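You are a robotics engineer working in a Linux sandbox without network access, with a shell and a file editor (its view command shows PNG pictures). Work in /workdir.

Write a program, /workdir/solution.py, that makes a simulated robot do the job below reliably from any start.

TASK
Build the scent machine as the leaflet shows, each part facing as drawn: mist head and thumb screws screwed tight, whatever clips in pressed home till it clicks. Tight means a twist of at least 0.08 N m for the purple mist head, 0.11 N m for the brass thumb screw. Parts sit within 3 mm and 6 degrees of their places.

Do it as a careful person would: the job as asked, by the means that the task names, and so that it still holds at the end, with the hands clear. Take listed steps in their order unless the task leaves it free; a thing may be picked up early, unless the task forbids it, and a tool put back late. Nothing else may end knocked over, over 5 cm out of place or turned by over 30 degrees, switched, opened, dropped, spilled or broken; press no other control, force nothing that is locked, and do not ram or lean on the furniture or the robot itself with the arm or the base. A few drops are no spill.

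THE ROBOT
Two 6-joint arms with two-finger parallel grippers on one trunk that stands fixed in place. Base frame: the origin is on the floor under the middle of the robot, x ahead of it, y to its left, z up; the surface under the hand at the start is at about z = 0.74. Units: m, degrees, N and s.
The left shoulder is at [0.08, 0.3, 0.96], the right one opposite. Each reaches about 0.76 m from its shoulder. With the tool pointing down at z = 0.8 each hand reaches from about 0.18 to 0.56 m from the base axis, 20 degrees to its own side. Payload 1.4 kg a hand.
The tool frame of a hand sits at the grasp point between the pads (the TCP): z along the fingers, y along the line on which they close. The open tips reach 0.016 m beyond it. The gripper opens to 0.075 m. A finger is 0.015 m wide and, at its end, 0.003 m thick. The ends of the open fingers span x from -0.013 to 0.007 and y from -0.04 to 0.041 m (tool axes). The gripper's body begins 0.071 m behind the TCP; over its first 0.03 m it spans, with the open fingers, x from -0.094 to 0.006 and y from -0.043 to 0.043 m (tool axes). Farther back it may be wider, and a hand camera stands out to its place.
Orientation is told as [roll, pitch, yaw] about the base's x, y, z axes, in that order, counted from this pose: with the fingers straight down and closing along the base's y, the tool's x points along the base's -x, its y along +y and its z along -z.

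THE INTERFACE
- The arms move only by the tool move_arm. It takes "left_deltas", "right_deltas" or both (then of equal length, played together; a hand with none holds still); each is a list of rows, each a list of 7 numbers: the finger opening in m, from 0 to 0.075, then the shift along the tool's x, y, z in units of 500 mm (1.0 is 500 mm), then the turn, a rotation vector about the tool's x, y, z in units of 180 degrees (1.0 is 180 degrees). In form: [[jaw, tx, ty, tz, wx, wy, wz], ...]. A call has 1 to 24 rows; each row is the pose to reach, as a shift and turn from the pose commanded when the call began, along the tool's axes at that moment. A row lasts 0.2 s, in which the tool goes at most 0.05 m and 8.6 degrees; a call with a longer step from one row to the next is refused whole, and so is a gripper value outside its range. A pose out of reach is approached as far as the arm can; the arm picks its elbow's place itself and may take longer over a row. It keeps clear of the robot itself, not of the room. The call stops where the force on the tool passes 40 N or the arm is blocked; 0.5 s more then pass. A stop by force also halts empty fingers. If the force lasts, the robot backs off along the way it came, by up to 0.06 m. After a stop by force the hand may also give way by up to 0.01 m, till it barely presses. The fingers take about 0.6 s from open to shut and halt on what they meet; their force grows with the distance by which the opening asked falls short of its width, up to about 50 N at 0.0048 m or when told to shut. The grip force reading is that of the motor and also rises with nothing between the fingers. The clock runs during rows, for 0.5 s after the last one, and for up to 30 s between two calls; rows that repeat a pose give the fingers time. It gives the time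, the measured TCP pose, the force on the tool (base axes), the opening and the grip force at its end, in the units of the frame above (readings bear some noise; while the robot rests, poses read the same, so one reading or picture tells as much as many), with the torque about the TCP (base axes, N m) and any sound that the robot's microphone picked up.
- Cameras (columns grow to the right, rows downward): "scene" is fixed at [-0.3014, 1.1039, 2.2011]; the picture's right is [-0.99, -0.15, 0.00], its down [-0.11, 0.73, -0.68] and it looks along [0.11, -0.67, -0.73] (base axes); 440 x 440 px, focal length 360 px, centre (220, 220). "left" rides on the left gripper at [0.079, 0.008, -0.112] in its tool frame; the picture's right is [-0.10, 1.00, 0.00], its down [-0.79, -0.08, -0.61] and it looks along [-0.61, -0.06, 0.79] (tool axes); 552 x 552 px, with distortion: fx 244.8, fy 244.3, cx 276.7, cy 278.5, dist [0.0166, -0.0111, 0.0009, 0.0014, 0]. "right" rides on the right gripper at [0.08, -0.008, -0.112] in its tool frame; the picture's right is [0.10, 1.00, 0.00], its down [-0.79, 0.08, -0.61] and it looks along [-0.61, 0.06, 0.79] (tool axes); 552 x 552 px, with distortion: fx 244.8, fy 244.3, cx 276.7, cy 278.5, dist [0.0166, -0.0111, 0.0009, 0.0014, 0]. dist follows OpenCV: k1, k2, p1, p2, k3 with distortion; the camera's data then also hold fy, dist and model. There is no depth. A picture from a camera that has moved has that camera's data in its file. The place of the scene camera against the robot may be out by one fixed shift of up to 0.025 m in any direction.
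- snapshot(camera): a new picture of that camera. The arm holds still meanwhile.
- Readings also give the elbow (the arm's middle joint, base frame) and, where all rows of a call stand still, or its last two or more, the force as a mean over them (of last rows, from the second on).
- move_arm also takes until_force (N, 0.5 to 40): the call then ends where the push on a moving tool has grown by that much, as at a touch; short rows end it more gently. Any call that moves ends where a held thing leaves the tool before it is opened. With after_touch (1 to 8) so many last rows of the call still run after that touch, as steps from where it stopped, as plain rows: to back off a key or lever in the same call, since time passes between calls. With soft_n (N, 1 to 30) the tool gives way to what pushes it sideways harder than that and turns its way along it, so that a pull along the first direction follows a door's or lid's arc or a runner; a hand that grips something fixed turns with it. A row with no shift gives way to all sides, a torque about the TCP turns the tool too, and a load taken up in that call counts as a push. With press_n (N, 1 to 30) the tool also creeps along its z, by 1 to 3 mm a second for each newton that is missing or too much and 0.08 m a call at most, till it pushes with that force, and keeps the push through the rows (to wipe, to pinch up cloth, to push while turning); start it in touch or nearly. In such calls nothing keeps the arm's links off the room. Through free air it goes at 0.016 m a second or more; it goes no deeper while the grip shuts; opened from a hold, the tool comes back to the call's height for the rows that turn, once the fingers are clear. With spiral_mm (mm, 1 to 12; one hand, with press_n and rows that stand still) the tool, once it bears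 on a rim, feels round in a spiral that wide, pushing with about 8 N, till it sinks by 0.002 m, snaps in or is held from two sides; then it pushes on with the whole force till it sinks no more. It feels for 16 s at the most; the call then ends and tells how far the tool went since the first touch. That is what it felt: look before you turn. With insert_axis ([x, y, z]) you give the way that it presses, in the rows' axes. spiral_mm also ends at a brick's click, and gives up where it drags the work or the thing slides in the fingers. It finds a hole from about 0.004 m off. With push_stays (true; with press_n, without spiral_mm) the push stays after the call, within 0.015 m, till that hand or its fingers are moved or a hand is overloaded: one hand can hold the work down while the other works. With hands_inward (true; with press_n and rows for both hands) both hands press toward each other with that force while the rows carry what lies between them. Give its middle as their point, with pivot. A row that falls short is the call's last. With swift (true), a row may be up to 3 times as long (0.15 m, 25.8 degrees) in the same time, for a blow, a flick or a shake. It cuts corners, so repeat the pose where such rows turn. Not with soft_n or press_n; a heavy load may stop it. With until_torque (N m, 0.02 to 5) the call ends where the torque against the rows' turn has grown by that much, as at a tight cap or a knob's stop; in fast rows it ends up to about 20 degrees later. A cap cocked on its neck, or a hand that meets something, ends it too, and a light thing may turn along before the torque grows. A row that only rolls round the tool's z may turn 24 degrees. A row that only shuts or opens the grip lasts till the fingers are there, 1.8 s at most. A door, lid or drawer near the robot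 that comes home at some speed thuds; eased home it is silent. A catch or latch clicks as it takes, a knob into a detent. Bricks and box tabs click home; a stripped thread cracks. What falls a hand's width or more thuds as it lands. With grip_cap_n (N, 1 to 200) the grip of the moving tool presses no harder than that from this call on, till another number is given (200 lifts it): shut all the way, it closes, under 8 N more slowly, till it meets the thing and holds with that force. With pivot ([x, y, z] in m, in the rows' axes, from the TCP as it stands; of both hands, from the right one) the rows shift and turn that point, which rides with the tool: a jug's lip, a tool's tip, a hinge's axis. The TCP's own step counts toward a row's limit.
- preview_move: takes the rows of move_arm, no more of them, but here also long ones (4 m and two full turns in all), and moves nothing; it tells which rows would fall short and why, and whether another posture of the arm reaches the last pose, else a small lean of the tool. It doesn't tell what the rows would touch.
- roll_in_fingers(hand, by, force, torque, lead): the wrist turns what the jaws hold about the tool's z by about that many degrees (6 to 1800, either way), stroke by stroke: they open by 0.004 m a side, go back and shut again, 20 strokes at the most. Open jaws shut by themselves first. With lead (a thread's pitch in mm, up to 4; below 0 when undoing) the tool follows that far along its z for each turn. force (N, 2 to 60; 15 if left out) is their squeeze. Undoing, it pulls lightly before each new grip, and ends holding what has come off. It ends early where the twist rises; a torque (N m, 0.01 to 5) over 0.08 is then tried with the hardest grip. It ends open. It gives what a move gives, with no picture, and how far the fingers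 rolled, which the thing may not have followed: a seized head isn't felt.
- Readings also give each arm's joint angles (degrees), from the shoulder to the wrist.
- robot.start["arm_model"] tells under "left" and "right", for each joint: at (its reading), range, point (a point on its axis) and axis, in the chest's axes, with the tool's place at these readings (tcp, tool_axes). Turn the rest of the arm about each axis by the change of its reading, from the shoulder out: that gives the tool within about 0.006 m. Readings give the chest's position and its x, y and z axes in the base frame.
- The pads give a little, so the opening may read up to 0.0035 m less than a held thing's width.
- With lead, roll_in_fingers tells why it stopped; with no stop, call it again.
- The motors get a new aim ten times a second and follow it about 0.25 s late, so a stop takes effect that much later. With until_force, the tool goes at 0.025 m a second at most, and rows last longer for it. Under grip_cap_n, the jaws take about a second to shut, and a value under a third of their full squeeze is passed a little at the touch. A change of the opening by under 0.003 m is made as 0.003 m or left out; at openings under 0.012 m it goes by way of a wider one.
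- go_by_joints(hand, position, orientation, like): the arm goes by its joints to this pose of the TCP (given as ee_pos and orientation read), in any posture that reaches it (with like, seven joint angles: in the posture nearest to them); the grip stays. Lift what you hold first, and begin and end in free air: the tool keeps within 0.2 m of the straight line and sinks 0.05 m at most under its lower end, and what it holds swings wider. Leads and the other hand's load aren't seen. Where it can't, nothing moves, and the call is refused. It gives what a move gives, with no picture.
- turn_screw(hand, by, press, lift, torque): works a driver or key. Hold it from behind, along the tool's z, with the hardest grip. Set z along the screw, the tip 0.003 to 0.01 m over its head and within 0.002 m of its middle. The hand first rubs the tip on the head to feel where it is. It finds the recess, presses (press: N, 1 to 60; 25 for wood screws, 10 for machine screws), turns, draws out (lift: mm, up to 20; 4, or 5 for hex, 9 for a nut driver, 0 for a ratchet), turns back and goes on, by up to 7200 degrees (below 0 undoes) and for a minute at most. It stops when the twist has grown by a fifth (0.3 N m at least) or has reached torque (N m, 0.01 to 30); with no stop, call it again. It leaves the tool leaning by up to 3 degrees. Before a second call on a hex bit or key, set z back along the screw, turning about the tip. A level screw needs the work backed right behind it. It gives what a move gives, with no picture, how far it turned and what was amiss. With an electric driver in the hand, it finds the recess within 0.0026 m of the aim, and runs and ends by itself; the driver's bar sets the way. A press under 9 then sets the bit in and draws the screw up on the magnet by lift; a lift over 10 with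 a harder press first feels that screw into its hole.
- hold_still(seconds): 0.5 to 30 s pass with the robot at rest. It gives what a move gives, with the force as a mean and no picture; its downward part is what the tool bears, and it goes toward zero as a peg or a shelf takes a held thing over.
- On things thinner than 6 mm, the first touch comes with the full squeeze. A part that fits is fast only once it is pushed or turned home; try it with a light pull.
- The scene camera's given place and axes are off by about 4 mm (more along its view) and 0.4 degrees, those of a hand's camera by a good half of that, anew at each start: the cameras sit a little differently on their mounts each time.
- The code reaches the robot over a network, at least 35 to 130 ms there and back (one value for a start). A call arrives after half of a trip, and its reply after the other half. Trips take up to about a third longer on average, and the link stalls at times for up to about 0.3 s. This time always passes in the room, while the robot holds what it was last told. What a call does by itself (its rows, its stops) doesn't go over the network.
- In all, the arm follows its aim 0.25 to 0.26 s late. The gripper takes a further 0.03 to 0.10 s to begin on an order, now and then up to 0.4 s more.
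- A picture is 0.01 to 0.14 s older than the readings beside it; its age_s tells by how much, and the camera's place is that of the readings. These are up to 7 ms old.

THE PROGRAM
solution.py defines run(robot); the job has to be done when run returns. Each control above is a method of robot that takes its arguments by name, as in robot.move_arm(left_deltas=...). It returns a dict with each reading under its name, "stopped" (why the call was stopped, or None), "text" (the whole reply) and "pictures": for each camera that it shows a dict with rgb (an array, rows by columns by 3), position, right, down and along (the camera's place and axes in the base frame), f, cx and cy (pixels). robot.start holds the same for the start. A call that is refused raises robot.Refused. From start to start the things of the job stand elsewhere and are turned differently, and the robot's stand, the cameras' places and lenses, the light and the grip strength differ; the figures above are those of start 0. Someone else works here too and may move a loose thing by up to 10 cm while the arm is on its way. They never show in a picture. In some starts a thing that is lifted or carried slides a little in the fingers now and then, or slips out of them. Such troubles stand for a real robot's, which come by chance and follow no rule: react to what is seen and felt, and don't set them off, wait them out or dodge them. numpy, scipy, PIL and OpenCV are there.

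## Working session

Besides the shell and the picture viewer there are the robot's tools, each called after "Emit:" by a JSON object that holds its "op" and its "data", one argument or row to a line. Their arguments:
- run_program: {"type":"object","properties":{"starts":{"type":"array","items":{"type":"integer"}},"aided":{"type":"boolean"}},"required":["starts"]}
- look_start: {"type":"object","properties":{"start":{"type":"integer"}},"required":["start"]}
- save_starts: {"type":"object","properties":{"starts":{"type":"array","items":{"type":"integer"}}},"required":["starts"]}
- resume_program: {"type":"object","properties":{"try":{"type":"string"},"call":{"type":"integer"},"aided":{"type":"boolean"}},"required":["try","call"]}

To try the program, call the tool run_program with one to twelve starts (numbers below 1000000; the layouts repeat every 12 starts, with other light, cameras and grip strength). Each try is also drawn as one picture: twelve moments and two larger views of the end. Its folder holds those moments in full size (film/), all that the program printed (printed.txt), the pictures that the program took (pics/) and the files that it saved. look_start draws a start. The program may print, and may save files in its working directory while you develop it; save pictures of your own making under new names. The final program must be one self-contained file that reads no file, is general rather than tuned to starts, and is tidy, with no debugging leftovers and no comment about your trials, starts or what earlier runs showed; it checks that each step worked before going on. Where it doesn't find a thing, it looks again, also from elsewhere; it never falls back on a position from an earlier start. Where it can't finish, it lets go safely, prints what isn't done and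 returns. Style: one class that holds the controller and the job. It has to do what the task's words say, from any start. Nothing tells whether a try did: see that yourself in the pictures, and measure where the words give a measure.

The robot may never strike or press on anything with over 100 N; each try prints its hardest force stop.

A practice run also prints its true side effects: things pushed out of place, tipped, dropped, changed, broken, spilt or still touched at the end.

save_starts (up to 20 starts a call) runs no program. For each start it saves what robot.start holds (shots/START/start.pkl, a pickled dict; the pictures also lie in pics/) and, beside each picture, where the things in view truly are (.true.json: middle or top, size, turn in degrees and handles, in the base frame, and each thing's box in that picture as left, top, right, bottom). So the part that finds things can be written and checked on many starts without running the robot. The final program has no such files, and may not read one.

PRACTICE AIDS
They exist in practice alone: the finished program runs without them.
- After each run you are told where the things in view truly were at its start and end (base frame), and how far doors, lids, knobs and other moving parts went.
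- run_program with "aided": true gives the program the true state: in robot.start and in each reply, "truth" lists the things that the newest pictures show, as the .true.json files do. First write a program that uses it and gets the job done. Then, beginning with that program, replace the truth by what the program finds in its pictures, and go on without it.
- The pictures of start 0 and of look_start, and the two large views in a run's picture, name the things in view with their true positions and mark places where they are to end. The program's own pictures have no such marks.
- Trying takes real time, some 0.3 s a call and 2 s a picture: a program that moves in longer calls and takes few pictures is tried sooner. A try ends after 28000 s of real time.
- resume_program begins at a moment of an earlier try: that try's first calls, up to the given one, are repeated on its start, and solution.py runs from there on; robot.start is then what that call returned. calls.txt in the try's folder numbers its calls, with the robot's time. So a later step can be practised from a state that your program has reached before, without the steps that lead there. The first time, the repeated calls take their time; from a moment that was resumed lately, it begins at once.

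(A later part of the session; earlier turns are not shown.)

```bash
cd /workdir; cat src/c_vision.py src/d_search.py
```

```text
# ---------------------------------------------------------------- seeing

EDGE_NOISE = 0.6  # pixels, for one of many neighbouring edge samples


def project(view, points):
    """Pixels and depths of points in a view."""
    local = (points - view.T[:3, 3]) @ view.T[:3, :3]
    depth = np.maximum(local[..., 2], 1.0)
    return local[..., :2] / depth[..., None] * view.focal + view.centre, depth


def pixel_index(image, pixels):
    rows, columns = image.shape
    return (np.clip(pixels[..., 1] + 0.5, 0, rows - 1).astype("i4") * columns
            + np.clip(pixels[..., 0] + 0.5, 0, columns - 1).astype("i4"))


def pick_pixels(image, pixels):
    """The values of an image at the nearest pixels, taken from its border beyond it."""
    return image.take(pixel_index(image, pixels))


def in_sight(view, points, things):
    """Which points are inside the picture and hidden neither by the gripper nor by these things."""
    clear = pick_pixels(view.free, project(view, points)[0]) > 0
    eye = view.T[:3, 3]
    for thing in (*things, *view.screens):
        i = np.flatnonzero(clear)
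        rays, middle = points[i] - eye, thing.T[:3, 3] - eye
        distance = norm(rays, axis=1)
        rays /= distance[:, None]
        near = middle @ middle - (rays @ middle) ** 2 < thing.shape.radius ** 2
        if near.any():
            run = cast(thing.shape, apply(inv(thing.T), eye[None])[0], rays[near] @ thing.T[:3, :3])[0]
            clear[i[near]] = run > distance[near] - 3
    return clear


def visible_edges(view, shape, T, others):
    """The edge samples of a solid that a view shows, and which way is outward at its outline."""
    eye = apply(inv(T), view.T[None, :3, 3])[0]
    rays = shape.points - eye
    facing = np.einsum("ijk,ik->ij", shape.normals, rays) < 0
    i = np.flatnonzero((facing[:, 0] != facing[:, 1]) | facing[:, 0] & shape.sharp)
    i = i[in_sight(view, apply(T, shape.points[i]), others)]
    i = i[cast(shape, eye, unit(rays[i]))[0] > norm(rays[i], axis=1) - 1]
    return i, facing[i, 0] != facing[i, 1]


def match_edges(view, pixels, normals, reach):
    """How far along its normal each sample finds an edge in the picture, and how clear that is."""
    steps = np.arange(-reach - 1, reach + 1.1, 0.5)
    across = normals[:, None, ::-1] * [0.8, -0.8]
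    lines = pixels[:, None] + steps[:, None] * normals[:, None]
    profile = sum(cv2.remap(view.image, (lines + k * across).astype("f4"), None, cv2.INTER_CUBIC) / 192
                  for k in (-1, 0, 1))
    change = norm(profile[:, 2:] - profile[:, :-2], axis=2)
    peaks = (change[:, 1:-1] >= change[:, :-2]) & (change[:, 1:-1] > change[:, 2:])
    merit = peaks * np.sqrt(change[:, 1:-1]) * np.exp(-(steps[2:-2] / reach) ** 2)
    best = merit.argmax(1)
    a, b, c = (change[np.arange(len(best)), best + k] for k in range(3))
    offset = steps[best + 2] + 0.25 * (a - c) / np.minimum(a - 2 * b + c, -1e-6)
    return offset, (merit.max(1) > 0) * np.clip((b - 4) / 12, 0, 1)


def edge_terms(view, shape, T, samples, pivot, reach, shift=0.0):
    """For edge samples: how a nudge about the pivot moves them in the picture, and where they should be."""
    i, outline = samples
    points, R = apply(T, shape.points[i]), T[:3, :3]
    pixels, depth = project(view, points)
    rays = points - view.T[:3, 3]
    sideways = unit(np.cross(rays, shape.tangents[i] @ R.T))
    sideways *= np.where((sideways * (shape.normals[i].sum(1) @ R.T)).sum(1) < 0, -1, 1)[:, None]
    flat = (sideways @ view.T[:3, :3])[:, :2]
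    rate = sideways * (view.focal[0] / depth / (norm(flat, axis=1) + 1e-6))[:, None]
    offset, clarity = match_edges(view, pixels + shift, unit(flat), reach)
    size = shape.lengths[i] * view.focal[0] / depth * norm(np.cross(unit(rays), shape.tangents[i] @ R.T), axis=1)
    rates = np.c_[rate, np.radians(np.cross(points - pivot, rate)), outline, unit(flat)]
    return rates, offset, clarity, np.minimum(size / 2, 1)


def fit_edges(pairs, T, cov, reaches=(3, 2, 2, 1.5, 1.5), prior=None, slack=0.01):
    """Moves the pose T till the edges fixed to it match the pictures.

    pairs holds (view, solid, its pose in T, things that may hide it). The pose is drawn toward
    prior (T if none) with the covariance cov. One more unknown takes up the blur that makes
    outlines seem wider or narrower, and each pair may slide in its picture by about slack pixels.
    Gives the pose, its covariance, the share of the edges that were found, and their number.
    """
    prior, slides = T if prior is None else prior, np.zeros((len(pairs), 2))
    stiffness = np.diag(np.r_[np.zeros(6), 1 / 0.2 ** 2, np.full(slides.size, 1 / slack ** 2)])
    stiffness[:6, :6] = inv(cov)
    result = SimpleNamespace(T=T, cov=cov, support=0.0, count=0.0, information=np.zeros((6, 6)))
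    for k, reach in enumerate(reaches):
        if k % 3 == 0:
            seen = [visible_edges(view, shape, T @ place, others) for view, shape, place, others in pairs]
        terms = []
        for n, (view, shape, place, _) in enumerate(pairs):
            if len(seen[n][0]):
                rates, *rest = edge_terms(view, shape, T @ place, seen[n], T[:3, 3], reach, slides[n])
                terms.append([np.c_[rates[:, :7], np.kron(np.eye(len(pairs))[n], rates[:, 7:])], *rest])
        if not terms:
            return result
        J, offset, clarity, size = map(np.concatenate, zip(*terms))
        pull, step = stiffness @ np.r_[step_between(T, prior), 0, -slides.ravel()], np.zeros(len(stiffness))
        for scale in (reach / 2, reach / 3, reach / 4):
            weight = clarity * size / (1 + ((offset - J @ step) / scale) ** 2) / EDGE_NOISE ** 2
            H = J.T @ (J * weight[:, None]) + stiffness
            step = np.linalg.solve(H, J.T @ (weight * offset) + pull)
        T, slides = nudged(T, step[:6]), slides + step[7:].reshape(-1, 2)
    found = np.sqrt(clarity) * (np.abs(offset - J @ step) < 0.8)
    result.T, result.cov, result.count = T, inv(H)[:6, :6], size.sum()
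    result.support = (found * size).sum() / (size.sum() + 5)
    result.information = inv(result.cov) - stiffness[:6, :6]
    return result


TABLE_COLOUR = np.array([112.0, 138.0, 117.0])
# Each colour after white balance on the table: hue (None: neutral), its tolerance, ranges of saturation and value.
COLOURS = {
    None: (0, 0, 2, 2, 9, 9),
    "table": (131, 40, 0.11, 0.34, 0.2, 0.9),
    "grey": (None, 0, -1, 0.27, 0.15, 0.8),
    "white": (None, 0, -1, 0.2, 0.52, 9),
    "black": (None, 0, -1, 0.4, 0.001, 0.27),
    "blue": (222, 18, 0.5, 2, 0.15, 9),
    "red": (356, 11, 0.5, 2, 0.2, 9),
    "green": (138, 22, 0.42, 2, 0.12, 9),
    "gold": (70, 35, 0.4, 2, 0.2, 9),
    "yellow": (53, 6, 0.55, 2, 0.35, 9),
    "brass": (43, 9, 0.55, 2, 0.2, 9),
    "orange": (21, 9, 0.72, 2, 0.42, 9),
    "brown": (20, 12, 0.35, 2, 0.2, 0.55),
    "wood": (30, 14, 0.3, 9, 0.2, 9),
    "purple": (275, 20, 0.4, 2, 0.15, 9),
}
COLOUR_INDEX = {name: k for k, name in enumerate(COLOURS)}
CONFUSED = {"brass": ["brass", "yellow", "gold"], "brown": ["brown", "orange", "wood"]}
SURE, LIKELY = 1.0, 0.6  # merits of a fit
INNER, OUTER = 64, 48  # template points within and just around an outline


@lru_cache
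def colour_table():
    """How well each RGB value, cut to 6 bits a channel, fits each colour."""
    rgb = (np.indices((64, 64, 64)).reshape(3, -1, 1).transpose(1, 2, 0) + 0.5) / 64
    h, s, v = cv2.cvtColor(rgb.astype("f4"), cv2.COLOR_RGB2HSV)[:, 0].T

    def ramp(x):
        return np.clip(x + 0.5, 0, 1)

    red, green, blue = rgb[:, 0].T
    neutral = ramp((0.1 - (green - (red + blue) / 2) / np.maximum(v, 0.3)) / 0.06)
    fits = []
    for name, (hue, wide, s0, s1, v0, v1) in COLOURS.items():
        soft = 0.9 if name in ("white", "black") else 0.35
        fits.append((neutral if hue is None else ramp((wide - np.abs((h - hue + 180) % 360 - 180)) / (wide / 2 + 1)))
                    * ramp((s - s0) / (0.04 + 0.2 * abs(s0))) * ramp((s1 - s) / (0.04 + 0.2 * s1))
                    * ramp(np.log(v / v0) / soft) * ramp(np.log(v1 / v) / soft))
    return np.stack(fits, 1).astype("f4")


def table_gain(rgb):
    """The channel gains that give the table its usual colour, or None where too little of it shows."""
    pixels = cv2.blur(rgb[:330], (5, 5))[::4, ::4].reshape(-1, 3) + 1.0
    tint = np.log(pixels[:, ::2] / pixels[:, 1:2]) - np.log(TABLE_COLOUR[::2] / TABLE_COLOUR[1])
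    fits = (np.abs(tint.mean(1)) < 0.1) & (np.abs(tint).max(1) < 0.22) & (pixels[:, 1] > 70)
    if fits.sum() < 1200:
        return None
    fits &= norm(tint - np.median(tint[fits], 0), axis=1) < 0.07
    return TABLE_COLOUR / np.median(pixels[fits], 0) if fits.sum() > 600 else None


def make_view(picture, gain, T):
    """An undistorted, white-balanced picture with the pose of its camera."""
    K = np.array([[picture["f"], 0, picture["cx"]], [0, picture["fy"], picture["cy"]], [0, 0, 1]])
    size = picture["rgb"].shape[1], int(0.635 * len(picture["rgb"]))  # the gripper's body fills the rest
    lens = cv2.initUndistortRectifyMap(K, np.array(picture["dist"]), None, K, size, cv2.CV_32FC2)[0]
    image = cv2.remap((picture["rgb"] * gain).astype("f4"), lens, None, cv2.INTER_CUBIC)
    image = cv2.GaussianBlur(image, (0, 0), 0.5)
    bits = np.clip(cv2.GaussianBlur(image, (0, 0), 0.5) / 4, 0, 63).astype("i4")
    free = np.zeros(size[::-1], "u1")
    free[6:-6, 6:-6] = 1
    return SimpleNamespace(image=(64 * image).astype("i2"), codes=bits[..., 0] << 12 | bits[..., 1] << 6 | bits[..., 2],
                           free=free, T=T, focal=K[[0, 1], [0, 1]], centre=K[:2, 2], screens=())


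def outline_mask(view, pieces, T, margin):
    """The pixels that some pieces cover, widened by a margin."""
    mask = np.zeros_like(view.free)
    for piece in pieces:
        corners = piece.corners.reshape(-1, 3)
        pixels, depth = project(view, apply(T, corners))
        if depth.min() < 15 < depth.max():
            pixels, depth = project(view, apply(T, np.linspace(corners[:, None], corners, 20).reshape(-1, 3)))
        if depth.max() > 15:
            cv2.fillConvexPoly(mask, cv2.convexHull(np.round(pixels[depth > 15]).astype("i4")), 1)
    return cv2.dilate(mask, np.ones((2 * margin + 1,) * 2))


def without(view, things, colours=COLOURS):
    """A copy of a view in which the pieces of these things that have these colours are blotted out."""
    free = view.free.copy()
    for thing in things:
        free[outline_mask(view, [p for p in thing.shape.pieces if p.colour in colours], thing.T, 2) > 0] = 0
    return SimpleNamespace(**dict(vars(view), free=free))


@lru_cache
def directions(count=160):
    """Unit vectors spread evenly over the sphere."""
    z, a = 1 - (2 * np.arange(count) + 1) / count, np.arange(count) * np.pi * (3 - 5 ** 0.5)
    return np.c_[np.sqrt(1 - z * z) * np.cos(a), np.sqrt(1 - z * z) * np.sin(a), z]


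def templates(shape):
    """For each viewing direction: points within the solid's outline and just around it, with their colours."""
    if shape.templates is None:
        colours = np.array([COLOUR_INDEX[p.colour] for p in shape.pieces])
        pitch, points, labels = 0.7 + shape.radius / 45, [], []
        for d in directions():
            axes = np.linalg.svd(d[None])[2][1:]
            flat = shape.corners @ axes.T
            a, b = np.meshgrid(*(np.arange(lo - 3 * pitch, hi + 3 * pitch, pitch)
                                 for lo, hi in zip(flat.min(0), flat.max(0))))
            origins = np.c_[a.ravel(), b.ravel()] @ axes + d * shape.radius
            run, piece = cast(shape, origins, -d + 0 * origins)
            hit = np.isfinite(run)
            gap, (row, column) = distance_transform_edt(~hit.reshape(a.shape), return_indices=True)
            nearest = (row * a.shape[1] + column).ravel()
            usable = colours[piece[nearest]] > 0
            usable |= ~usable.any()
            sets = np.flatnonzero(hit & usable), np.flatnonzero(~hit & (gap.ravel() < 2.9) & (usable | ~hit))
            k = np.concatenate([s[np.linspace(0, len(s) - 1, n).astype(int)] for s, n in zip(sets, (INNER, OUTER))])
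            points.append(origins[k] - d * run[nearest[k], None])
            labels.append(colours[piece[nearest[k]]])
        shape.templates = np.array(points), np.array(labels)
    return shape.templates


def main_colour(shape):
    return next(piece.colour for piece in shape.pieces if piece.colour not in (None, "grey"))


def colour_middle(shape):
    points, labels = templates(shape)
    return points[:, :INNER][labels[:, :INNER] == COLOUR_INDEX[main_colour(shape)]].mean(0)


def likeness(views, shape, T, others=None):
    """How well a solid at each pose explains the colours: 1 if they fill its outline and end there."""
    points, labels = templates(shape)
    total, weights = 0.0, 0.05
    for view in views:
        toward = np.einsum("nij,ni->nj", T[:, :3, :3], view.T[:3, 3] - T[:, :3, 3])
        k = (toward @ directions().T).argmax(1)
        world = apply(T, points[k])
        flat = pixel_index(view.free, project(view, world)[0])
        clear = view.free.take(flat)
        if others is not None:
            clear = in_sight(view, world.reshape(-1, 3), others).reshape(flat.shape)
        fits = colour_table().take(view.codes.take(flat) * len(COLOURS) + labels[k]) * clear
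        inner, outer = clear[:, :INNER].sum(1), clear[:, INNER:].sum(1)
        weight = inner / INNER * 200 / np.maximum(norm(toward, axis=1), 150)
        total += weight * (fits[:, :INNER].sum(1) / (inner + 2) - fits[:, INNER:].sum(1) / (outer + 2))
        weights += weight
    return total / weights


def climb(score, T, cov, rng, rounds=8, tries=40):
    """Improves each pose by random trials that narrow from round to round; gives poses and scores."""
    for scale in np.geomspace(1, 0.2, rounds):
        steps = rng.multivariate_normal(np.zeros(6), cov * scale ** 2, (len(T), tries))
        steps[:, 0] = 0
        scores = score(nudged(T[:, None], steps).reshape(-1, 4, 4)).reshape(len(T), tries)
        best = np.take_along_axis(steps, np.argsort(-scores)[:, :4, None], 1)
        T = nudged(T, np.average(best, 1, [4, 2, 1, 1]))
    return T, score(T)


def holes_side(views, T):
    """The turn about its length that brings the bridge's model at T to have its holes where the views show them."""
    turns, scores = about("x", [0, 90, 180, 270]), []
    spots = np.array([(x + dx, dy, -7) for x in (-17, 17, -7, 7) for dx in (-1.5, 1.5) for dy in (-1.5, 1.5)])
    for face in T @ turns:
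        dark, weights = 0.2 + 0.05 * face[2, 2], 1.0
        for view in views:
            pixels = project(view, apply(face, spots))[0]
            facing = -face[:3, 2] @ unit(view.T[:3, 3] - face[:3, 3])
            if facing > 0.25 and pick_pixels(view.free, pixels).all():
                ends, middle = pick_pixels(view.image[..., 0], pixels).reshape(2, -1).mean(1)
                dark, weights = dark + 20 * facing * (1 - ends / middle), weights + 20 * facing
        scores.append(dark / weights)
    return turns[np.argmax(scores)]


def calibrate(errors, sightings, mounts):
    """Fits the arms' errors and the landmarks' places to all sightings of landmarks; gives the errors."""
    marks = list({id(s.thing): s.thing for s in sightings}.values())
    usual = np.r_[[2.0] * 6, [0.5] * 3, 4, 4, 6, [0.8] * 3, [0.15] * 3]
    stacks = []
    for k, hand in enumerate(SIDE):
        own = [s for s in sightings if s.hand == hand]
        if own:
            stacks.append((k, hand, np.array([s.q for s in own]), np.array([mounts[hand] @ s.seen for s in own]),
                           [[m is s.thing for m in marks].index(True) for s in own],
                           np.array([np.linalg.cholesky(inv(s.cov)).T for s in own])))

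    def places(x):
        return at(*x[36:].reshape(-1, 3).T[:2]) @ about("z", x[38::3])

    def misfit(x):
        parts = [x[:36] / np.tile(usual, 2)]
        for k, hand, q, seen, index, weight in stacks:
            off = step_between(places(x)[index], true_pose(hand, x[18 * k:18 * k + 18], q) @ seen)
            off = np.einsum("nij,nj->ni", weight, off)
            parts.append((off / (1 + (off ** 2).sum(1, keepdims=True) / robust) ** 0.25).ravel())
        return np.concatenate(parts)

    robust = 25.0
    start = [[m.T[0, 3], m.T[1, 3], np.degrees(np.arctan2(m.T[1, 0], m.T[0, 0]))] for m in marks]
    x = least_squares(misfit, np.r_[errors["left"], errors["right"], np.ravel(start)], max_nfev=20).x
    for mark, T in zip(marks, places(x)):
        mark.T = T
    return {"left": x[:18], "right": x[18:36]}
```

```bash
cd /workdir; cat src/e_plan.py src/f_grasp.py src/m_class.py
```

```text
# ---------------------------------------------------------------- room for the gripper

MAP_CORNER, MAP_SIZE = np.array([150.0, -800.0]), (900, 1600)  # one cell a millimetre


def relief_of(things):
    """The height of the highest thing over each spot of the table."""
    relief = np.zeros(MAP_SIZE, "u1")
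    for thing in things:
        layer, slices = np.zeros_like(relief), []
        for piece in thing.shape.pieces:
            rings = apply(thing.T, piece.corners)
            if np.ptp(rings[..., 2], axis=1).max() > 2 or norm(np.ptp(rings.mean(1), axis=0)[:2]) > 2:
                rings = np.linspace(rings, np.roll(rings, 1, 1), 12)
                rings = np.linspace(rings[:, 0], rings[:, 1], 24)
            corners = rings.reshape(-1, 3)
            top = corners[:, 2].max()
            for z in top - 2 * np.unique((top - corners[:, 2]) // 2):
                slices.append((z, z - piece.depth, corners[corners[:, 2] > z - 2.01, :2]))
        for _, z, corners in sorted(slices, key=lambda s: s[0]):
            outline = cv2.convexHull(np.round(8 * (corners - MAP_CORNER)[:, ::-1]).astype("i4"))
            cv2.fillConvexPoly(layer, outline, int(np.clip(round(z), 0, 255)), shift=3)
        relief = np.maximum(relief, layer)
    return relief


def widened(relief, radius):
    """A relief whose heights reach that much farther sideways, or less far if the radius is below 0."""
    kernel = cv2.getStructuringElement(cv2.MORPH_ELLIPSE, (2 * abs(radius) + 1,) * 2)
    return (cv2.dilate if radius > 0 else cv2.erode)(relief, kernel)


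def height(relief, points):
    k = np.clip(points[..., :2] - MAP_CORNER + 0.5, 0, np.subtract(MAP_SIZE, 1)).astype(np.intp)
    return relief[k[..., 0], k[..., 1]]


def gap_over(relief, points):
    """How far the lowest of each set of points stays above a relief."""
    return (points[..., 2] - height(relief, points)).min(-1)


@lru_cache
def hull_points(kind):
    return skin(SHAPES[kind].pieces, min(SHAPES[kind].radius / 3.5, 14))


def unrest(ground, kind, T):
    """By how much a part at each pose would hover over the ground or stick in it."""
    points = apply(T, hull_points(kind))
    return np.maximum(gap_over(ground.wide, points) - 1.5, 0) + np.maximum(-gap_over(ground.narrow, points) - 1.5, 0)


@lru_cache
def hand_skin():
    """Points on the shut gripper, near its tips and farther back; a fourth number tells which finger each is on."""
    tips, shanks = finger_pieces(0, 3), finger_pieces(0)
    near = skin(tips, 3.5)
    far = skin([piece for piece in shanks if piece.corners[..., 2].max() < -8], 9)
    body = skin(HAND_BODY, 16)
    return (np.c_[near, np.where(near[:, 1] < 0, -1, 1)],
            np.r_[np.c_[far, np.sign(far[:, 1])], np.c_[body, np.zeros(len(body))]])


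def hand_points(jaw):
    """The two sets of points on the gripper, for an opening or for each of several."""
    half = np.asarray(jaw, float)[..., None, None] / 2
    return [points[:, :3] + points[:, 3:] * half * [0, 1, 0] for points in hand_skin()]


def crowding(room, T, jaw):
    """A price for how tightly the gripper is hemmed in at each pose; infinite where it collides."""
    price, left, jaw = np.zeros(len(T)), np.arange(len(T)), np.broadcast_to(jaw, len(T))
    near, far = (apply(T, points) for points in hand_points(jaw))
    for fine, coarse, cost in ((6, 12, 0.5), (3, 8, 1.5), (1, 5, np.inf)):
        left = left[(gap_over(room[fine], near[left]) < 0.5) | (gap_over(room[coarse], far[left]) < coarse / 2)]
        price[left] = cost
    return price


def hands_apart(relative, jaw, other_jaw):
    """The gap between a gripper and another one at each of these poses relative to it."""
    near, far = hand_points(other_jaw)
    points = apply(relative, np.concatenate([near[..., ::3, :], far[..., ::3, :]], -2))
    folded = points.copy()
    folded[..., 1] = np.abs(points[..., 1]) - np.asarray(jaw)[..., None] / 2
    depth = depth_in(ONE_FINGER, folded) + np.clip(-0.15 * (points[..., 2] + 10), 0, 8)
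    return -np.maximum(depth, depth_in(BODY, points) + 10).max(-1)


def stepped(A, B, shift, turn):
    """Poses along the straight way from A to B, at most that far and that many degrees apart."""
    distance, angle = apart(A, B)
    count = int(max(distance / shift, angle / turn)) + 1
    return nudged(A, np.outer(np.arange(1, count + 1) / count, step_between(A, B)))


def thinned(path, shift, turn):
    """As few poses of a dense path as keep the steps within these limits."""
    distance, angle = apart(path[:-1], path[1:])
    progress = np.r_[0, np.cumsum(np.maximum(distance / shift, angle / turn))]
    marks = np.linspace(0, progress[-1], int(progress[-1]) + 2)[1:]
    k = np.clip(np.searchsorted(progress, marks), 1, len(path) - 1)
    share = (marks - progress[k - 1]) / np.maximum(progress[k] - progress[k - 1], 1e-9)
    return nudged(path[k - 1], share[:, None] * step_between(path[k - 1], path[k]))


# ---------------------------------------------------------------- the leaflet, and ways to hold its parts


def step_of(kind, x, y, z, rim, rest=0.0, drop=0.0, clips=False, twist=0.0, pitch=0.0):
    """A part's place on the chassis, and how it is fastened: by a clip, or by a thread and that twist in N m.

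    rim, rest and drop are heights above that place: where the part first meets its seat, where
    it lies till it is fastened, and from where it may be let go.
    """
    return SimpleNamespace(kind=kind, place=at(x, y, z), rim=rim, rest=rest, drop=drop, clips=clips,
                           twist=twist, pitch=pitch)


STEPS = [step_of("cell", -74.9, y, 23.2, 12.5, 6, 4, clips=True) for y in (-38.25, 38.25, -12.75, 12.75)] + [
    step_of("card", 66, -20, 23, 12, 2, 2, clips=True),
    step_of("strap", -75, 0, 35.5, 7, 1.5, clips=True),
    step_of("filter", -8, -46, 24, 12, drop=3),
    step_of("fan", -8, -22, 24, 12, drop=3),
    step_of("bottle", 68, 25, 27, 12),
    step_of("pump", -12, 18, 29, 12),
    step_of("tube", 68, 25, 35, 38.5, drop=12),
    step_of("bridge", 5, 18, 54, 7, 1, clips=True),
    step_of("mist head", 68, 25, 64, 18.5, 6, 6, twist=0.08, pitch=3),
    step_of("cover", 0, 0, 3, 86),
    *(step_of("screw", x, y, 79, 13, 4, 7, twist=0.11, pitch=0.8) for x, y in SCREW_POSTS),
    step_of("wheel", 45, -47, 88, 7, 1.5, 1, clips=True),
    step_of("nozzle", 68, 25, 90.5, 7, 1.5, 1, clips=True),
]
ROUND, HALF_TURN = about("z", np.arange(0, 360, 15)), about("z", [0, 180])
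EITHER_WAY = np.r_[HALF_TURN, HALF_TURN @ about("x", 180)]
# The turns that leave a part looking the same.
SYMMETRY = {kind: ROUND for kind in ("pump", "tube", "mist head", "screw", "wheel", "nozzle")} | {
    "cell": about("x", np.arange(0, 360, 15)), "strap": EITHER_WAY, "filter": EITHER_WAY, "fan": EITHER_WAY,
    "bottle": ROUND[::6], "bridge": HALF_TURN, "card": ROUND[:1], "cover": ROUND[:1], "chassis": ROUND[:1]}
# Where a part may be pinched: the closing axis, the width, the point between the pads, and a price.
PINCHES = {
    "cell": [("y", 14.5, (x, 0, 0), abs(x) / 8) for x in (-14, 0, 14)],
    "card": [("y", 2.4, (x, 0, 15), abs(x) / 20) for x in (0, -12)] + [("y", 2.4, (0, 0, -14), 1)]
            + [("x", 50, (0, 0, z), 0.5) for z in (-8, 2, 12)] + [("z", 12, (-10, -4, 2), 1)],
    "strap": [("x", 16, (0, y, 1), abs(y) / 30) for y in (-25, 0, 25)] + [("z", 10, (0, y, 0), 1) for y in (-25, 25)],
    "fan": [("y", 12, (0, 0, 13), 0), ("x", 40, (0, 0, 12), 0.2), ("x", 40, (0, 0, -12), 0.2)],
    "filter": [("y", 8, (0, 0, 13), 0), ("x", 40, (0, 0, 12), 0.2), ("x", 40, (0, 0, -12), 0.2)],
    "bottle": [("y", 35, (0, 0, 3), 0), ("y", 35, (0, 0, -12), 0.5), ("y", 17.5, (0, 0, 18), 1.5)],
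    "pump": [("y", 27, (0, 0, 8), 0), ("y", 27, (0, 0, -14), 0.5)],
    "tube": [("y", 14, (0, 0, 19.5), 0), ("y", 5.6, (0, 0, 0), 1), ("y", 5.6, (0, 0, -14), 1.2)],
    "bridge": [("y", 14, (x, 0, 0), abs(x) / 30) for x in (-14, 0, 14)]
              + [("z", 14, (x, 0, 0), 0.3) for x in (-16, 0, 16)] + [("x", 50, (0, 0, 0), 0.5)],
    "mist head": [("y", 30, (0, 0, 2), 0), ("y", 30, (0, 0, -13), 0.3)],
    "screw": [("y", 20, (0, 0, 7), 0), ("y", 4.8, (0, 0, -6), 1)],
    "wheel": [("y", 22, (0, 0, 1), 0), ("z", 14, (0, 6, 0), 1)],
    "nozzle": [("y", 22, (0, 0, -3), 0)],
    "cover": [("y", 14.7, (-2, -5, 88), 0), ("x", 59, (-2, -5, 88), 0.5)],
    "chassis": [],
}
KNURLS = {"mist head": (15, 30, 30), "screw": (20, 20, 200)}  # for screwing: the TCP's height, the width, the grip
APPROACH = 28.0  # the last stretch to a part runs along the fingers
ASIDE = 110.0  # how far to their own sides the hands wait before and after they meet
HANDOVER_PRICE = 3.0
PAD = -1.5  # the middle of the pads in the tool's x


@lru_cache
def grasps_of(kind):
    """The ways to pinch a part: tool poses in the part's axes, with their widths and prices."""
    frames = [(at(*point) @ {"x": about("z", 90), "y": np.eye(4), "z": about("x", 90)}[axis], width, price)
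              for axis, width, point, price in PINCHES[kind]]
    if kind == "chassis":
        frames = [(at(x, y, z) @ about("z", np.degrees(np.arctan2(y, x)) + skew), width, np.hypot(x, y) / 100)
                  for x, y, z, width in ((22, 18, 36, 12), (-34, 48, 60, 13), (45, -47, 58, 12))
                  for skew in range(0, 180, 30)]
    poses, widths, prices = [], [], []
    for frame, width, price in frames:
        for depth, extra in ((2, 0), (7, 0.1), (11, 0.4), (13, 1.2)):
            T = (frame @ about("y", np.arange(0, 360, 15))[:, None] @ HALF_TURN @ at(-PAD, 0, -depth)).reshape(-1, 4, 4)
            near, far = hand_points(width + 3)
            T = T[depth_in(SHAPES[kind], apply(T, near[::2])).max(1) < -0.5]
            T = T[depth_in(SHAPES[kind], apply(T, far[far[:, 2] > -70][::2])).max(1) < -1.5]
            poses, widths, prices = poses + list(T), widths + [width] * len(T), prices + [price + extra] * len(T)
    return SimpleNamespace(poses=np.array(poses), widths=np.array(widths), prices=np.array(prices))


@lru_cache
def meeting_poses(hand):
    """Poses over the middle of the table in which a hand may hold something out to the other one."""
    *pose, spin = (a.ravel() for a in np.meshgrid((400, 460, 520), (-50, 0, 50), (150, 190, 230), np.arange(-150, -20, 20),
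                                                  np.arange(15, 110, 15), np.arange(0, 360, 15)))
    return hand_pose(hand, *pose) @ about("z", spin)


def way_to_meet(hand, T, count):
    """So many poses on the way by which a hand leaves a meeting at T: back along the fingers, then to its own side."""
    return np.array([at(y=SIDE[hand] * y) @ T @ at(z=-APPROACH - 12) for y in np.linspace(0, ASIDE, count)])


def stand_price(T):
    """A price for how far the arms must reach with the chassis at each pose."""
    price = 0.0
    for step in STEPS:
        hand = "left" if step.kind in ("cell", "strap", "cover", "wheel", "nozzle") else "right"
        far = norm((T @ step.place)[..., :2, 3] - [SHOULDER_X, SIDE[hand] * SHOULDER_Y], axis=-1)
        price += (1 + 20 * step.twist) * (np.maximum(far - 420, 0) / 90) ** 2
    return price


# ---------------------------------------------------------------- the controller and the job


# Poses for a first look, as x, y (to the hand's own side), z, yaw and pitch.
OVERVIEW = [(370, 470, 220, 10, 20), (470, 380, 200, 75, 10), (545, 320, 190, 0, 25), (380, 290, 235, 0, 15),
            (450, 280, 200, -75, 10), (500, 90, 200, -15, 22), (370, 120, 215, -25, 12), (420, 110, 170, -70, 30)]
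WHOLE_TABLE = [(x, y) for x in (375, 505, 635) for y in np.arange(-585, 600, 130)]
HEADROOM = 55  # kept free on the way, for parts that lie where they are not expected


def hand_pose(hand, x, y, z, yaw, pitch):
    return at(x, SIDE[hand] * y, z) @ about("z", SIDE[hand] * yaw) @ about("y", -pitch) @ DOWN


def parking_pose(hand):
    return hand_pose(hand, 220, 430, 260, 20, 0)


def thing_of(kind):
    """T is a thing's pose, if known, and place its pose on the chassis once it is in."""
    return SimpleNamespace(kind=kind, shape=SHAPES[kind], T=None, place=None)


class Trouble(Exception):
    """A step did not work out."""


class ScentMachineBuilder:
    """Finds the parts with the hand cameras and puts the machine together."""

    def __init__(self, robot):
        self.robot, self.reading = robot, robot.start
        self.rng = np.random.default_rng(0)
        self.errors = {hand: np.zeros(18) for hand in SIDE}
        self.drift = {hand: np.eye(4) for hand in SIDE}  # what the last picture showed beyond the errors
        self.sag = {hand: np.zeros(6) for hand in SIDE}  # how far the joints give under a heavy load
        self.gain = {hand: np.ones(3) for hand in SIDE}
        self.aim = {hand: self.read_pose(hand) for hand in SIDE}  # the pose last commanded
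        self.jaw = {hand: JAW_OPEN for hand in SIDE}
        self.mount = {}
        for hand in SIDE:
            picture = robot.start["pictures"][hand]
            camera = at(*(1000 * np.array(picture["position"]) - [0, 0, TABLE_HEIGHT]))
            axes = np.array([picture["right"], picture["down"], picture["along"]])
            camera[:3, :3] = Rotation.from_matrix(axes.T).as_matrix()
            self.mount[hand] = inv(self.aim[hand]) @ camera
        self.held, self.parked, self.together = dict.fromkeys(SIDE), dict.fromkeys(SIDE, False), False
        self.large = {kind: thing_of(kind) for kind in ("chassis", "cover", "fittings tray", "parts tray", "leaflet")}
        self.parts = [thing_of(step.kind) for step in STEPS if step.kind != "cover"]
        self.chassis, self.cover = self.large["chassis"], self.large["cover"]
        self.chassis.place = np.eye(4)
        self.marks = []  # the things by which the cameras find their places
        self.table, self.last_room, self.machine_known, self.clicks = None, (None, None), True, 0

    # ------------------------------------------------------------ readings

    def read_pose(self, hand):
        T = at(*(1000 * np.array(self.reading[hand + "_ee_pos"]) - [0, 0, TABLE_HEIGHT]))
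        T[:3, :3] = Rotation.from_euler("xyz", self.reading[hand + "_orientation"], degrees=True).as_matrix()
        return T @ DOWN

    def joints(self, hand):
        return inverse(hand, self.read_pose(hand))[0]

    def tool(self, hand):
        return self.drift[hand] @ true_pose(hand, self.errors[hand], self.joints(hand))

    def opening(self, hand):
        return 1000 * self.reading[hand + "_gripper_width"]
```

```bash
cd /workdir; cat src/n_see.py src/o_move.py
```

```text
    # ------------------------------------------------------------ looking

    def others(self, *left_out):
        """All things whose place is known, but for these."""
        return [t for t in (*self.large.values(), *self.parts) if t.T is not None and all(t is not u for u in left_out)]

    def snap(self, hand):
        picture = self.robot.snapshot(camera=hand)["pictures"][hand]
        gain = table_gain(picture["rgb"])
        if gain is not None:
            self.gain[hand] = gain
        view = make_view(picture, self.gain[hand], self.tool(hand) @ self.mount[hand])
        view.hand, view.q, view.jaw = hand, self.joints(hand), self.opening(hand)
        for holder, part in self.held.items():
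            if part:
                part.T = self.tool(holder) @ part.grip
                if holder != hand:
                    view.screens = [SimpleNamespace(shape=solid(finger_pieces(part.width), 20), T=self.tool(holder))]
        return view

    def mask_fingers(self, view):
        view.free &= 1 - outline_mask(view, finger_pieces(view.jaw), view.T @ inv(self.mount[view.hand]), 2)

    def fit_mount(self, hand, views):
        """Finds how the camera truly sits on the hand, from the outline of the open fingers."""
        for view in views:
            view.T = self.mount[hand]
        pairs = [(view, solid(finger_pieces(view.jaw, 4)), np.eye(4), []) for view in views]
        for _, shape, _, _ in pairs:
            shape.sharp[:] = False
        fits = [fit_edges(pairs, at(*start), spread(2, 0.25), (6, 4, 3, 2, 1.5, 1.5), np.eye(4))
                for start in ((0, 0, 0), (2, 2, 0), (2, -2, 0), (-2, 2, 0), (-2, -2, 0))]
        best = max(fits, key=lambda fit: fit.support)
        self.mount[hand] = inv(best.T) @ self.mount[hand]
        self.note("mount", hand, best.support, step_between(np.eye(4), best.T))  #DBG

    def place_cameras(self, views):
        for view in views:
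            view.T = true_pose(view.hand, self.errors[view.hand], view.q) @ self.mount[view.hand]

    def sight(self, thing, view, T, doubt):
        """Fits a large thing, believed within about doubt mm of T, in a single view."""
        starts, reaches = [T], (3, 2, 2, 1.5)
        if doubt > 3:
            cov = spread([0.7, 0.7, 0.35], [0.06, 0.06, 0.14]) * doubt ** 2
            tried, scores = climb(partial(likeness, [view], thing.shape), np.array([T] * 4), cov, self.rng, 6)
            starts = tried[np.argsort(-scores)[:2]] if doubt > 10 else [T, tried[scores.argmax()]]
            reaches = (9, 7, 5, 4, 3, 2, 1.5)
        pairs = [(view, thing.shape, np.eye(4), self.others(thing))]
        fit = max((fit_edges(pairs, start, spread(doubt, doubt / 5), reaches, T) for start in starts),
                  key=lambda f: f.support)
        cov = 2 * inv(fit.information + 1e-4 * np.eye(6)) + carried(spread(0.7, 0.12), view.T, T[:3, 3])
        return SimpleNamespace(thing=thing, hand=view.hand, q=view.q, T=fit.T, seen=inv(view.T) @ fit.T, cov=cov,
                               support=fit.support, count=fit.count)

    def showing(self, thing, T, views):
        """The views that show much of a thing at T, the best first."""
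        points = apply(T, thing.shape.points[::7])
        share = [in_sight(v, points, self.others(thing)).mean() for v in views]
        merit = [s / norm(v.T[:3, 3] - T[:3, 3]) for s, v in zip(share, views)]
        return [views[k] for k in np.argsort(merit)[::-1] if share[k] > 0.3]

    def find_large(self, thing, views, doubt):
        """Searches the table for the chassis, the cover, the leaflet or a tray; tells whether it was found."""
        x, y, yaw = (a.ravel() for a in np.mgrid[320:760:25, -540:541:25, -180:180 if thing.kind == "chassis" else 0:15])
        T = at(x + 350 * (thing.kind == "leaflet"), y, TRAY_FLOOR * (thing.kind == "cover")) @ about("z", yaw)
        rest = [without(view, self.others(thing)) for view in views]
        scores, starts = likeness(rest[::2], thing.shape, T), []
        for _ in range(3):
            starts.append(T[scores.argmax()])
            scores[apart(T, starts[-1])[0] < 120] = -1
        score = partial(likeness, rest, thing.shape)
        starts, scores = climb(score, np.array(starts), spread([14, 14, 0], [0, 0, 7]), self.rng, 6)
        if thing.kind == "leaflet":
            thing.T = starts[scores.argmax()] if scores.max() > 0.25 else None
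            return thing.T is not None
        turns = about("z", np.arange(0, 360, 90 if "tray" in thing.kind else 180))
        best, thing.T = 0.0, None

        def try_out(poses, doubt):
            nonlocal best
            shown = self.showing(thing, poses[0], views)[:4]
            for T in poses:
                fits = [self.sight(thing, view, T, doubt) for view in shown]
                merits = [fit.count * max(fit.support - 0.45, 0) for fit in fits]
                self.note("large", thing.kind, T[:2, 3], np.array([f.support for f in fits]), sum(merits))  #DBG
                if sum(merits) > best:
                    best, thing.T = sum(merits), levelled(fits[np.argmax(merits)].T, T[2, 3])

        for start in starts[scores > 0.7 * scores.max()]:
            try_out(start @ turns, doubt)
        if thing.kind == "parts tray" and self.cover.T is not None:
            try_out([levelled(self.cover.T @ COVER_TO_TRAY, 0)], doubt)
        if thing.T is not None:
            try_out(thing.T @ turns, doubt / 2)
        return thing.T is not None

    def calibrate_arms(self, views):
        """Finds the large things, and from them how far the arms' readings are off."""
        def take(marks, doubt):
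            found = [self.sight(t, view, t.T, doubt) for t in marks for view in self.showing(t, t.T, views)]
            self.note("sight", np.array([s.support for s in found]))  #DBG
            return [s for s in found if s.support > max(0.5, 0.72 * max(s.support for s in found))]

        sightings = []
        for thing in self.large.values():
            doubt = 7 if sightings else 20
            if self.find_large(thing, views, doubt) and thing.kind in LANDMARKS:
                sightings += take([thing], doubt)
                if sightings:
                    self.errors = calibrate(self.errors, sightings, self.mount)
                    self.place_cameras(views)
        self.marks = [thing for thing in self.others() if thing.kind in LANDMARKS]
        sightings = take(self.marks, 2)
        if sightings:
            self.errors = calibrate(self.errors, sightings, self.mount)
            self.place_cameras(views)
        for view in views:
            self.anchor(view)

    def ground(self, *left_out):
        """What loose parts may rest on."""
        relief = relief_of(t for t in self.others(*left_out) if t.kind != "leaflet")
        return SimpleNamespace(relief=relief, wide=widened(relief, 2), narrow=widened(relief, -2))

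    def find_table(self, views):
        """Outlines the table top."""
        points = np.stack(np.broadcast_arrays(*np.mgrid[200:900:10, -780:781:10], 0), -1)
        votes, weights = 0.0, 0.4
        for view in views:
            pixels = project(view, points)[0]
            weight = pick_pixels(view.free, pixels)
            votes += weight * colour_table()[pick_pixels(view.codes, pixels), COLOUR_INDEX["table"]]
            weights += weight
        top = cv2.morphologyEx((votes / weights > 0.5).astype("u1"), cv2.MORPH_OPEN, np.ones((3, 3)))
        corners = np.concatenate([points[top > 0]] + [apply(t.T, t.shape.corners) for t in self.marks])
        self.table = np.zeros(MAP_SIZE, "u1")
        cv2.fillConvexPoly(self.table, cv2.convexHull((corners[:, :2] - MAP_CORNER)[:, ::-1].astype("i4")), 1)

    def seeing(self, point, views, part, count=5):
        """The nearest views that have a point in sight."""
        others = self.others(part)
        around = point + np.array([(0, 0, 4), (12, 0, 4), (-12, 0, 4), (0, 12, 4), (0, -12, 4)])
        views = sorted(views, key=lambda view: norm(view.T[:3, 3] - point))
        return list(islice((view for view in views if in_sight(view, around, others).mean() > 0.5), count))

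    def judge(self, part, views, T, cov, prior=None):
        """Fits a part's edges, starting at T, and rates the result by edges and colours together."""
        others = [t for t in self.others(part) if apart(t.T, T)[0] < t.shape.radius + 150]
        pairs = [(view, part.shape, np.eye(4), others) for view in views]
        fit = fit_edges(pairs, T, cov, prior=prior, slack=0.8 if len(views) > 1 else 0.2)
        fit.likeness = likeness(views, part.shape, fit.T[None], others)[0]
        fit.merit = fit.support + 0.6 * fit.likeness
        return fit

    def refit(self, part, views, T, cov):
        """The best of several fits of a part that is believed at T with this covariance."""
        def surprise(poses):
            off = step_between(T, poses)
            return 0.006 * (off @ inv(cov) * off).sum(-1)

        coloured = climb(lambda poses: likeness(views, part.shape, poses) - surprise(poses),
                         np.array([T] * 3), cov, self.rng, 6)[0]
        drawn = nudged(T, self.rng.multivariate_normal(np.zeros(6), cov, 6))
        fits = [self.judge(part, views, start, cov, T) for start in (T, *coloured, *drawn)]
        return max(fits, key=lambda fit: fit.merit - surprise(fit.T))

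    def fit_about(self, part, views, point, ground):
        """The resting pose in which a part best explains what the views show around a point of its colour."""
        def score(T):
            return likeness(views, part.shape, T) - 0.03 * unrest(ground, part.kind, T)

        def best_of(turns, count, cov, rounds):
            turns = np.repeat(turns, 1 + 150 // len(turns), 0)
            within = self.rng.normal(size=(len(turns), 3)) * (1 + 0.3 * np.abs(part.shape.corners).max(0))
            T = at(*point) @ turns @ at(*(within - colour_middle(part.shape)).T)
            for _ in range(2):
                T = at(*np.outer(-ray / ray[2], np.clip(gap_over(ground.narrow, apply(T, hull)), -25, 25))) @ T
            return climb(score, T[np.argsort(-score(T))[:count]], cov, self.rng, rounds, 20)

        ray = unit(np.sum([unit(view.T[:3, 3] - point) for view in views], 0) + [0, 0, 0.3])
        hull, yaws, far = hull_points(part.kind), about("z", np.arange(0, 360, 10)), 1 + part.shape.radius / 8
        square = [best_of(yaws @ turn, 3, spread([far, far, 1], [0, 0, 10]), 5) for turn in RESTING[part.kind]]
        top = max(scores.max() for _, scores in square)
        if top < 0.06:
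            return None
        turns = nudged(np.eye(4), np.c_[np.zeros((400, 3)), Rotation.random(400, self.rng).as_rotvec(True)])
        T, scores = best_of(turns, 5, spread([4, 4, 3], 14), 4)
        T = np.r_[T, [poses[scores.argmax()] for poses, scores in square]]
        T, scores = climb(score, T, spread(2, 8), self.rng, 5, 24)
        starts = [(poses[scores.argmax()], spread([3, 3, 1.5], [1, 1, 8]), 0.07 if k else 0.1)
                  for k, (poses, scores) in enumerate(square) if scores.max() > 0.7 * top]
        starts += [(T[k], spread([3, 3, 2], 8), 0.0) for k in np.argsort(-scores)[:3]]
        fits = [self.judge(part, views, T, cov) for T, cov, _ in starts]
        for fit, (_, _, bonus) in zip(fits, starts):
            fit.merit += bonus - 0.03 * unrest(ground, part.kind, fit.T)
        return max(fits, key=lambda fit: fit.merit)

    def search(self, parts, views):
        """Searches the views for parts whose place is not known, the most striking colours first."""
        grid = np.stack(np.mgrid[260:820:4, -700:700:4], -1)
        ground = self.ground()
        heights = height(ground.narrow, grid)[..., None] + np.array([7.0, 18, 31, 43])
        points = np.stack(np.broadcast_arrays(grid[..., :1], grid[..., 1:], heights), -1).astype("f4")
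        inside = height(widened(self.table, 6), grid)[..., None]
        boards = [t for t in self.others() if t.kind == "leaflet"]
        views = [without(view, boards) for view in views]
        spots = []
        for view in views:
            pixels, depth = project(view, points)
            spots.append((pixel_index(view.free, pixels), (1e5 / np.maximum(depth, 200) ** 2).astype("f2")))
        for kind in sorted({part.kind for part in parts}, key=list(SHAPES).index):
            wanted, colour = [part for part in parts if part.kind == kind], main_colour(SHAPES[kind])
            rest = [without(view, self.others(), CONFUSED.get(colour, [colour])) for view in views]
            votes, weights = 0.0, 1.0
            for view, (k, weight) in zip(rest, spots):
                fits = colour_table()[view.codes, COLOUR_INDEX[colour]]
                around = cv2.medianBlur((255 * fits).astype("u1"), 61) / 255 * (colour in ("white", "black"))
                weight = weight * view.free.take(k)
                votes, weights = votes + weight * (cv2.blur(fits, (3, 3)) - around).take(k), weights + weight
            votes = cv2.GaussianBlur((votes / weights).astype("f4"), (0, 0), min(SHAPES[kind].radius / 20, 1.5)) * inside
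            found, ground = [], self.ground()
            for _ in range(len(wanted) + 5):
                k = np.unravel_index(votes.argmax(), votes.shape)
                if votes[k] < 0.04 or sum(fit.merit > SURE for fit in found) >= len(wanted):
                    break
                point, shown = points[k].astype(float), self.seeing(points[k], rest, wanted[0])
                self.note("vote", votes[k])  #DBG
                votes[norm(grid - point[:2], axis=-1) < 18] = 0
                fit = self.fit_about(wanted[0], shown, point, ground) if shown else None
                self.note("spot", kind, point, len(shown), fit and (fit.T[:3, 3], round(fit.support, 2), round(fit.likeness, 2)))  #DBG
                if fit and fit.merit > LIKELY and all(apart(fit.T, other.T)[0] > 10 for other in found):
                    found.append(fit)
                    near = norm(grid - fit.T[:2, 3], axis=-1) < 70
                    near[near] = (depth_in(SHAPES[kind], apply(inv(fit.T), points[near])) > -8).any(-1)
                    votes[near] = 0
                    if len(wanted) > 1:
                        rest = [without(view, [SimpleNamespace(shape=SHAPES[kind], T=fit.T)]) for view in rest]
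            for part, fit in zip(wanted, sorted(found, key=lambda fit: -fit.merit)):
                part.T, part.merit = fit.T, fit.merit
                part.fit = fit  #DBG

    def anchor(self, view):
        """Corrects a view's pose by the things that stand still; gives the correction."""
        tool = view.T @ inv(self.mount[view.hand])
        pairs = [(view, t.shape, inv(tool) @ t.T, self.others(t)) for t in self.marks]
        fit = fit_edges(pairs, tool, spread(1.2, 0.25), (4, 3, 2, 1.5))
        correction = tool @ inv(fit.T) if fit.support > 0.45 and fit.count > 80 else np.eye(4)
        view.T = correction @ view.T
        self.note("anchor", view.hand, fit.support, fit.count, step_between(tool, correction @ tool))  #DBG
        return correction

    def note(self, *words):  #DBG
        pass  #DBG
    def picture(self, *words):  #DBG
        pass  #DBG
    def save(self, *words):  #DBG
        pass  #DBG
    def true(self, *words):  #DBG
        pass  #DBG

    # ------------------------------------------------------------ moving

    def reach(self, hand, T):
        """The joint readings that bring the tool to T, and the room left to the limits."""
        return joints_for(hand, self.errors[hand], inv(self.drift[hand]) @ T)

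    def command(self, hand, T):
        """The pose to ask for so that the tool gets to T, or as near as it can."""
        return forward(hand, np.clip(self.reach(hand, T)[0] + self.sag[hand], JOINT_MIN, JOINT_MAX))

    def trail(self, hand):
        """By how much each joint falls short of its command."""
        return inverse(hand, self.aim[hand])[0] - self.joints(hand)

    def go_to(self, hand, pose):
        """Commands a pose outright, by the joints; tells whether the robot took it."""
        try:
            self.reading = self.robot.go_by_joints(
                hand=hand, position=((pose[:3, 3] + [0, 0, TABLE_HEIGHT]) / 1000).tolist(),
                orientation=Rotation.from_matrix((pose @ DOWN)[:3, :3]).as_euler("xyz", degrees=True).tolist(),
                like=list(self.reading[hand + "_joint angles"]))
        except self.robot.Refused:
            return False
        self.aim[hand] = pose
        return True

    def relax(self, hand, sink=0.0):
        """Takes the command, which a push or a stop leaves unknown, back to where the tool is."""
        for lift in (-sink, 2, 8):
            q = nearest_joints(hand, at(z=lift) @ self.read_pose(hand)) + self.sag[hand]
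            if self.go_to(hand, forward(hand, np.clip(q, JOINT_MIN, JOINT_MAX))):
                return
        raise Trouble("the %s arm does not take its commands" % hand)

    def send(self, hand, poses, **options):
        """One call of move_arm through these commanded poses."""
        steps = step_between(np.eye(4), inv(self.aim[hand]) @ poses)
        rows = np.c_[np.full(len(steps), self.jaw[hand] / 1000), steps[:, :3] / 500, steps[:, 3:] / 180]
        try:
            self.reading = self.robot.move_arm(**{hand + "_deltas": rows.tolist()}, **options)
        except self.robot.Refused as refusal:
            raise Trouble("a move of the %s hand was refused (%s)" % (hand, refusal))
        self.aim[hand] = poses[-1]
        self.clicks += any(sound in self.reading["text"].partition("heard")[2] for sound in ("snap", "click"))

    def play(self, hand, poses, jaw=None, **options):
        """Runs through commanded poses, one a row."""
        self.jaw[hand] = self.jaw[hand] if jaw is None else min(jaw, JAW_OPEN)
        for k in range(0, len(poses), 24):
            self.send(hand, poses[k:k + 24], **options)
            distance, angle = apart(self.aim[hand], self.read_pose(hand))
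            if self.reading["stopped"] or "out of reach" in self.reading["text"] or distance > 40 or angle > 9:
                raise Trouble("the %s hand did not get through its move (%s)" % (hand, self.reading["stopped"]))

    def slide(self, hand, T, step=8.0, jaw=None, **options):
        """Moves the tool straight to T, by so many mm a row."""
        self.play(hand, stepped(self.aim[hand], self.command(hand, T), step, min(step / 2, 7)), jaw, **options)

    def set_jaw(self, hand, jaw, **options):
        self.play(hand, np.array([self.aim[hand]] * 2), jaw, **options)

    def room(self, *left_out):
        """The relief of all known things but these, widened by several radii."""
        things = self.others(*left_out, *self.held.values())
        key = [thing.T.tobytes() for thing in things]
        if key != self.last_room[0]:
            relief = relief_of(things)
            self.last_room = key, {radius: widened(relief, radius) for radius in (1, 3, 5, 6, 8, 12)}
        return self.last_room[1]

    def moving_points(self, hand):
        """Points on the gripper and on what it holds, in the tool's axes."""
        near, far = hand_points(max(self.opening(hand), self.jaw[hand]))
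        part = self.held[hand]
        return np.r_[near[::5], far, apply(part.grip, hull_points(part.kind)) if part else near[:0]]

    def travel(self, hand, T, jaw=None):
        """Takes the tool to T by the lowest way that clears everything on the table."""
        if not self.parked[OTHER[hand]] and not self.together:
            self.park(OTHER[hand])
        self.jaw[hand] = self.jaw[hand] if jaw is None else min(jaw, JAW_OPEN)
        self.drift[hand], self.parked[hand] = np.eye(4), False
        relief, points = np.maximum(self.room()[12], HEADROOM), self.moving_points(hand)
        start, goal = self.aim[hand], self.command(hand, T)
        line = forward(hand, np.linspace(inverse(hand, start)[0], inverse(hand, goal)[0], 50))

        def lifted(poses, level):
            q = nearest_joints(hand, at(z=np.maximum(level - poses[..., 2, 3], 0)) @ poses)
            return q, forward(hand, q)

        def clearance(q):
            return gap_over(relief, apply(true_pose(hand, self.errors[hand], q - self.sag[hand]), points))

        for level in np.arange(line[:, 2, 3].min(), 400, 15):
            q, cruise = lifted(line, level)
            if clearance(q).min() > 18 + 15 * self.sag[hand].any():
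                break
        else:
            raise Trouble("there is no free way for the %s hand" % hand)
        pace = (28, 5) if self.held[hand] else (45, 7.3)
        up, down = (lifted(end, np.linspace(end[2, 3], level, 20))[1] for end in (start, goal))
        legs = np.r_[start[None], up], np.r_[up[-1:], cruise], np.r_[down[::-1], goal[None]]
        rows = [thinned(leg, *pace) for leg in legs if np.max(apart(leg[0], leg)) > 0.01]
        self.play(hand, np.concatenate([np.r_[leg, leg[-1:]] for leg in rows] + [goal[None]]))

    def park(self, hand):
        """Takes a hand out of the way, beside the table."""
        self.parked[OTHER[hand]], other = True, self.parked[OTHER[hand]]
        try:
            self.travel(hand, parking_pose(hand))
        finally:
            self.parked[OTHER[hand]] = other
        self.parked[hand] = True

    def viewpoint(self, hand, point, taken, distance, part):
        """A hand's pose for a close look at a point, from another side than the views taken; None if there is none."""
        yaw, pitch, far = (a.ravel() for a in np.meshgrid(np.arange(0, 360, 15), (0, 15, 30, 42), (1, 1.2, 1.5)))
        T = at(*point) @ about("z", yaw) @ about("y", -pitch) @ DOWN
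        T = T @ at(*-apply(self.mount[hand], np.outer(far * distance, unit(np.array([0, -0.42, 1])))).T)
        q, spare = joints_for(hand, self.errors[hand], T)
        eyes = (T @ self.mount[hand])[:, :3, 3]
        cost = (3 * far + np.abs(pitch - 28) / 40 + np.abs(q - self.joints(hand)).max(1) / 150
                + 0.3 * np.maximum(8 - spare, 0) + 0.3 * self.rng.random(len(T)))
        for view in taken:
            cost += 5 * np.maximum(unit(eyes - point) @ unit(view.T[:3, 3] - point) - 0.6, 0)
        for thing in self.others(part):
            run = cast(thing.shape, apply(inv(thing.T), eyes), unit(point - eyes) @ thing.T[:3, :3])[0]
            cost += 4 * (run < norm(point - eyes, axis=1) - 12)
        relief = np.maximum(self.room()[12], HEADROOM)
        clear = gap_over(relief, apply(T, np.concatenate(hand_points(JAW_OPEN))[::2])) > 22
        cost[~clear | (spare < 2)] = np.inf
        return T[cost.argmin()] if np.isfinite(cost.min()) else None

    def view_from(self, hand):
        view = self.snap(hand)
        self.mask_fingers(view)
        return view

    def look(self, hand):
        """A view from where the hand is, corrected by the landmarks in it."""
        view = self.view_from(hand)
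        self.drift[hand] = self.anchor(view) @ self.drift[hand]
        return view

    def look_at(self, point, taken=(), distance=160.0, part=None):
        """A list of one close view of a point, or an empty one where no hand gets there."""
        for hand in sorted(SIDE, key=lambda hand: -SIDE[hand] * point[1]):
            T = self.viewpoint(hand, point, taken, distance, part)
            if T is not None:
                self.travel(hand, T, JAW_OPEN)
                return [self.look(hand)]
        return []
```

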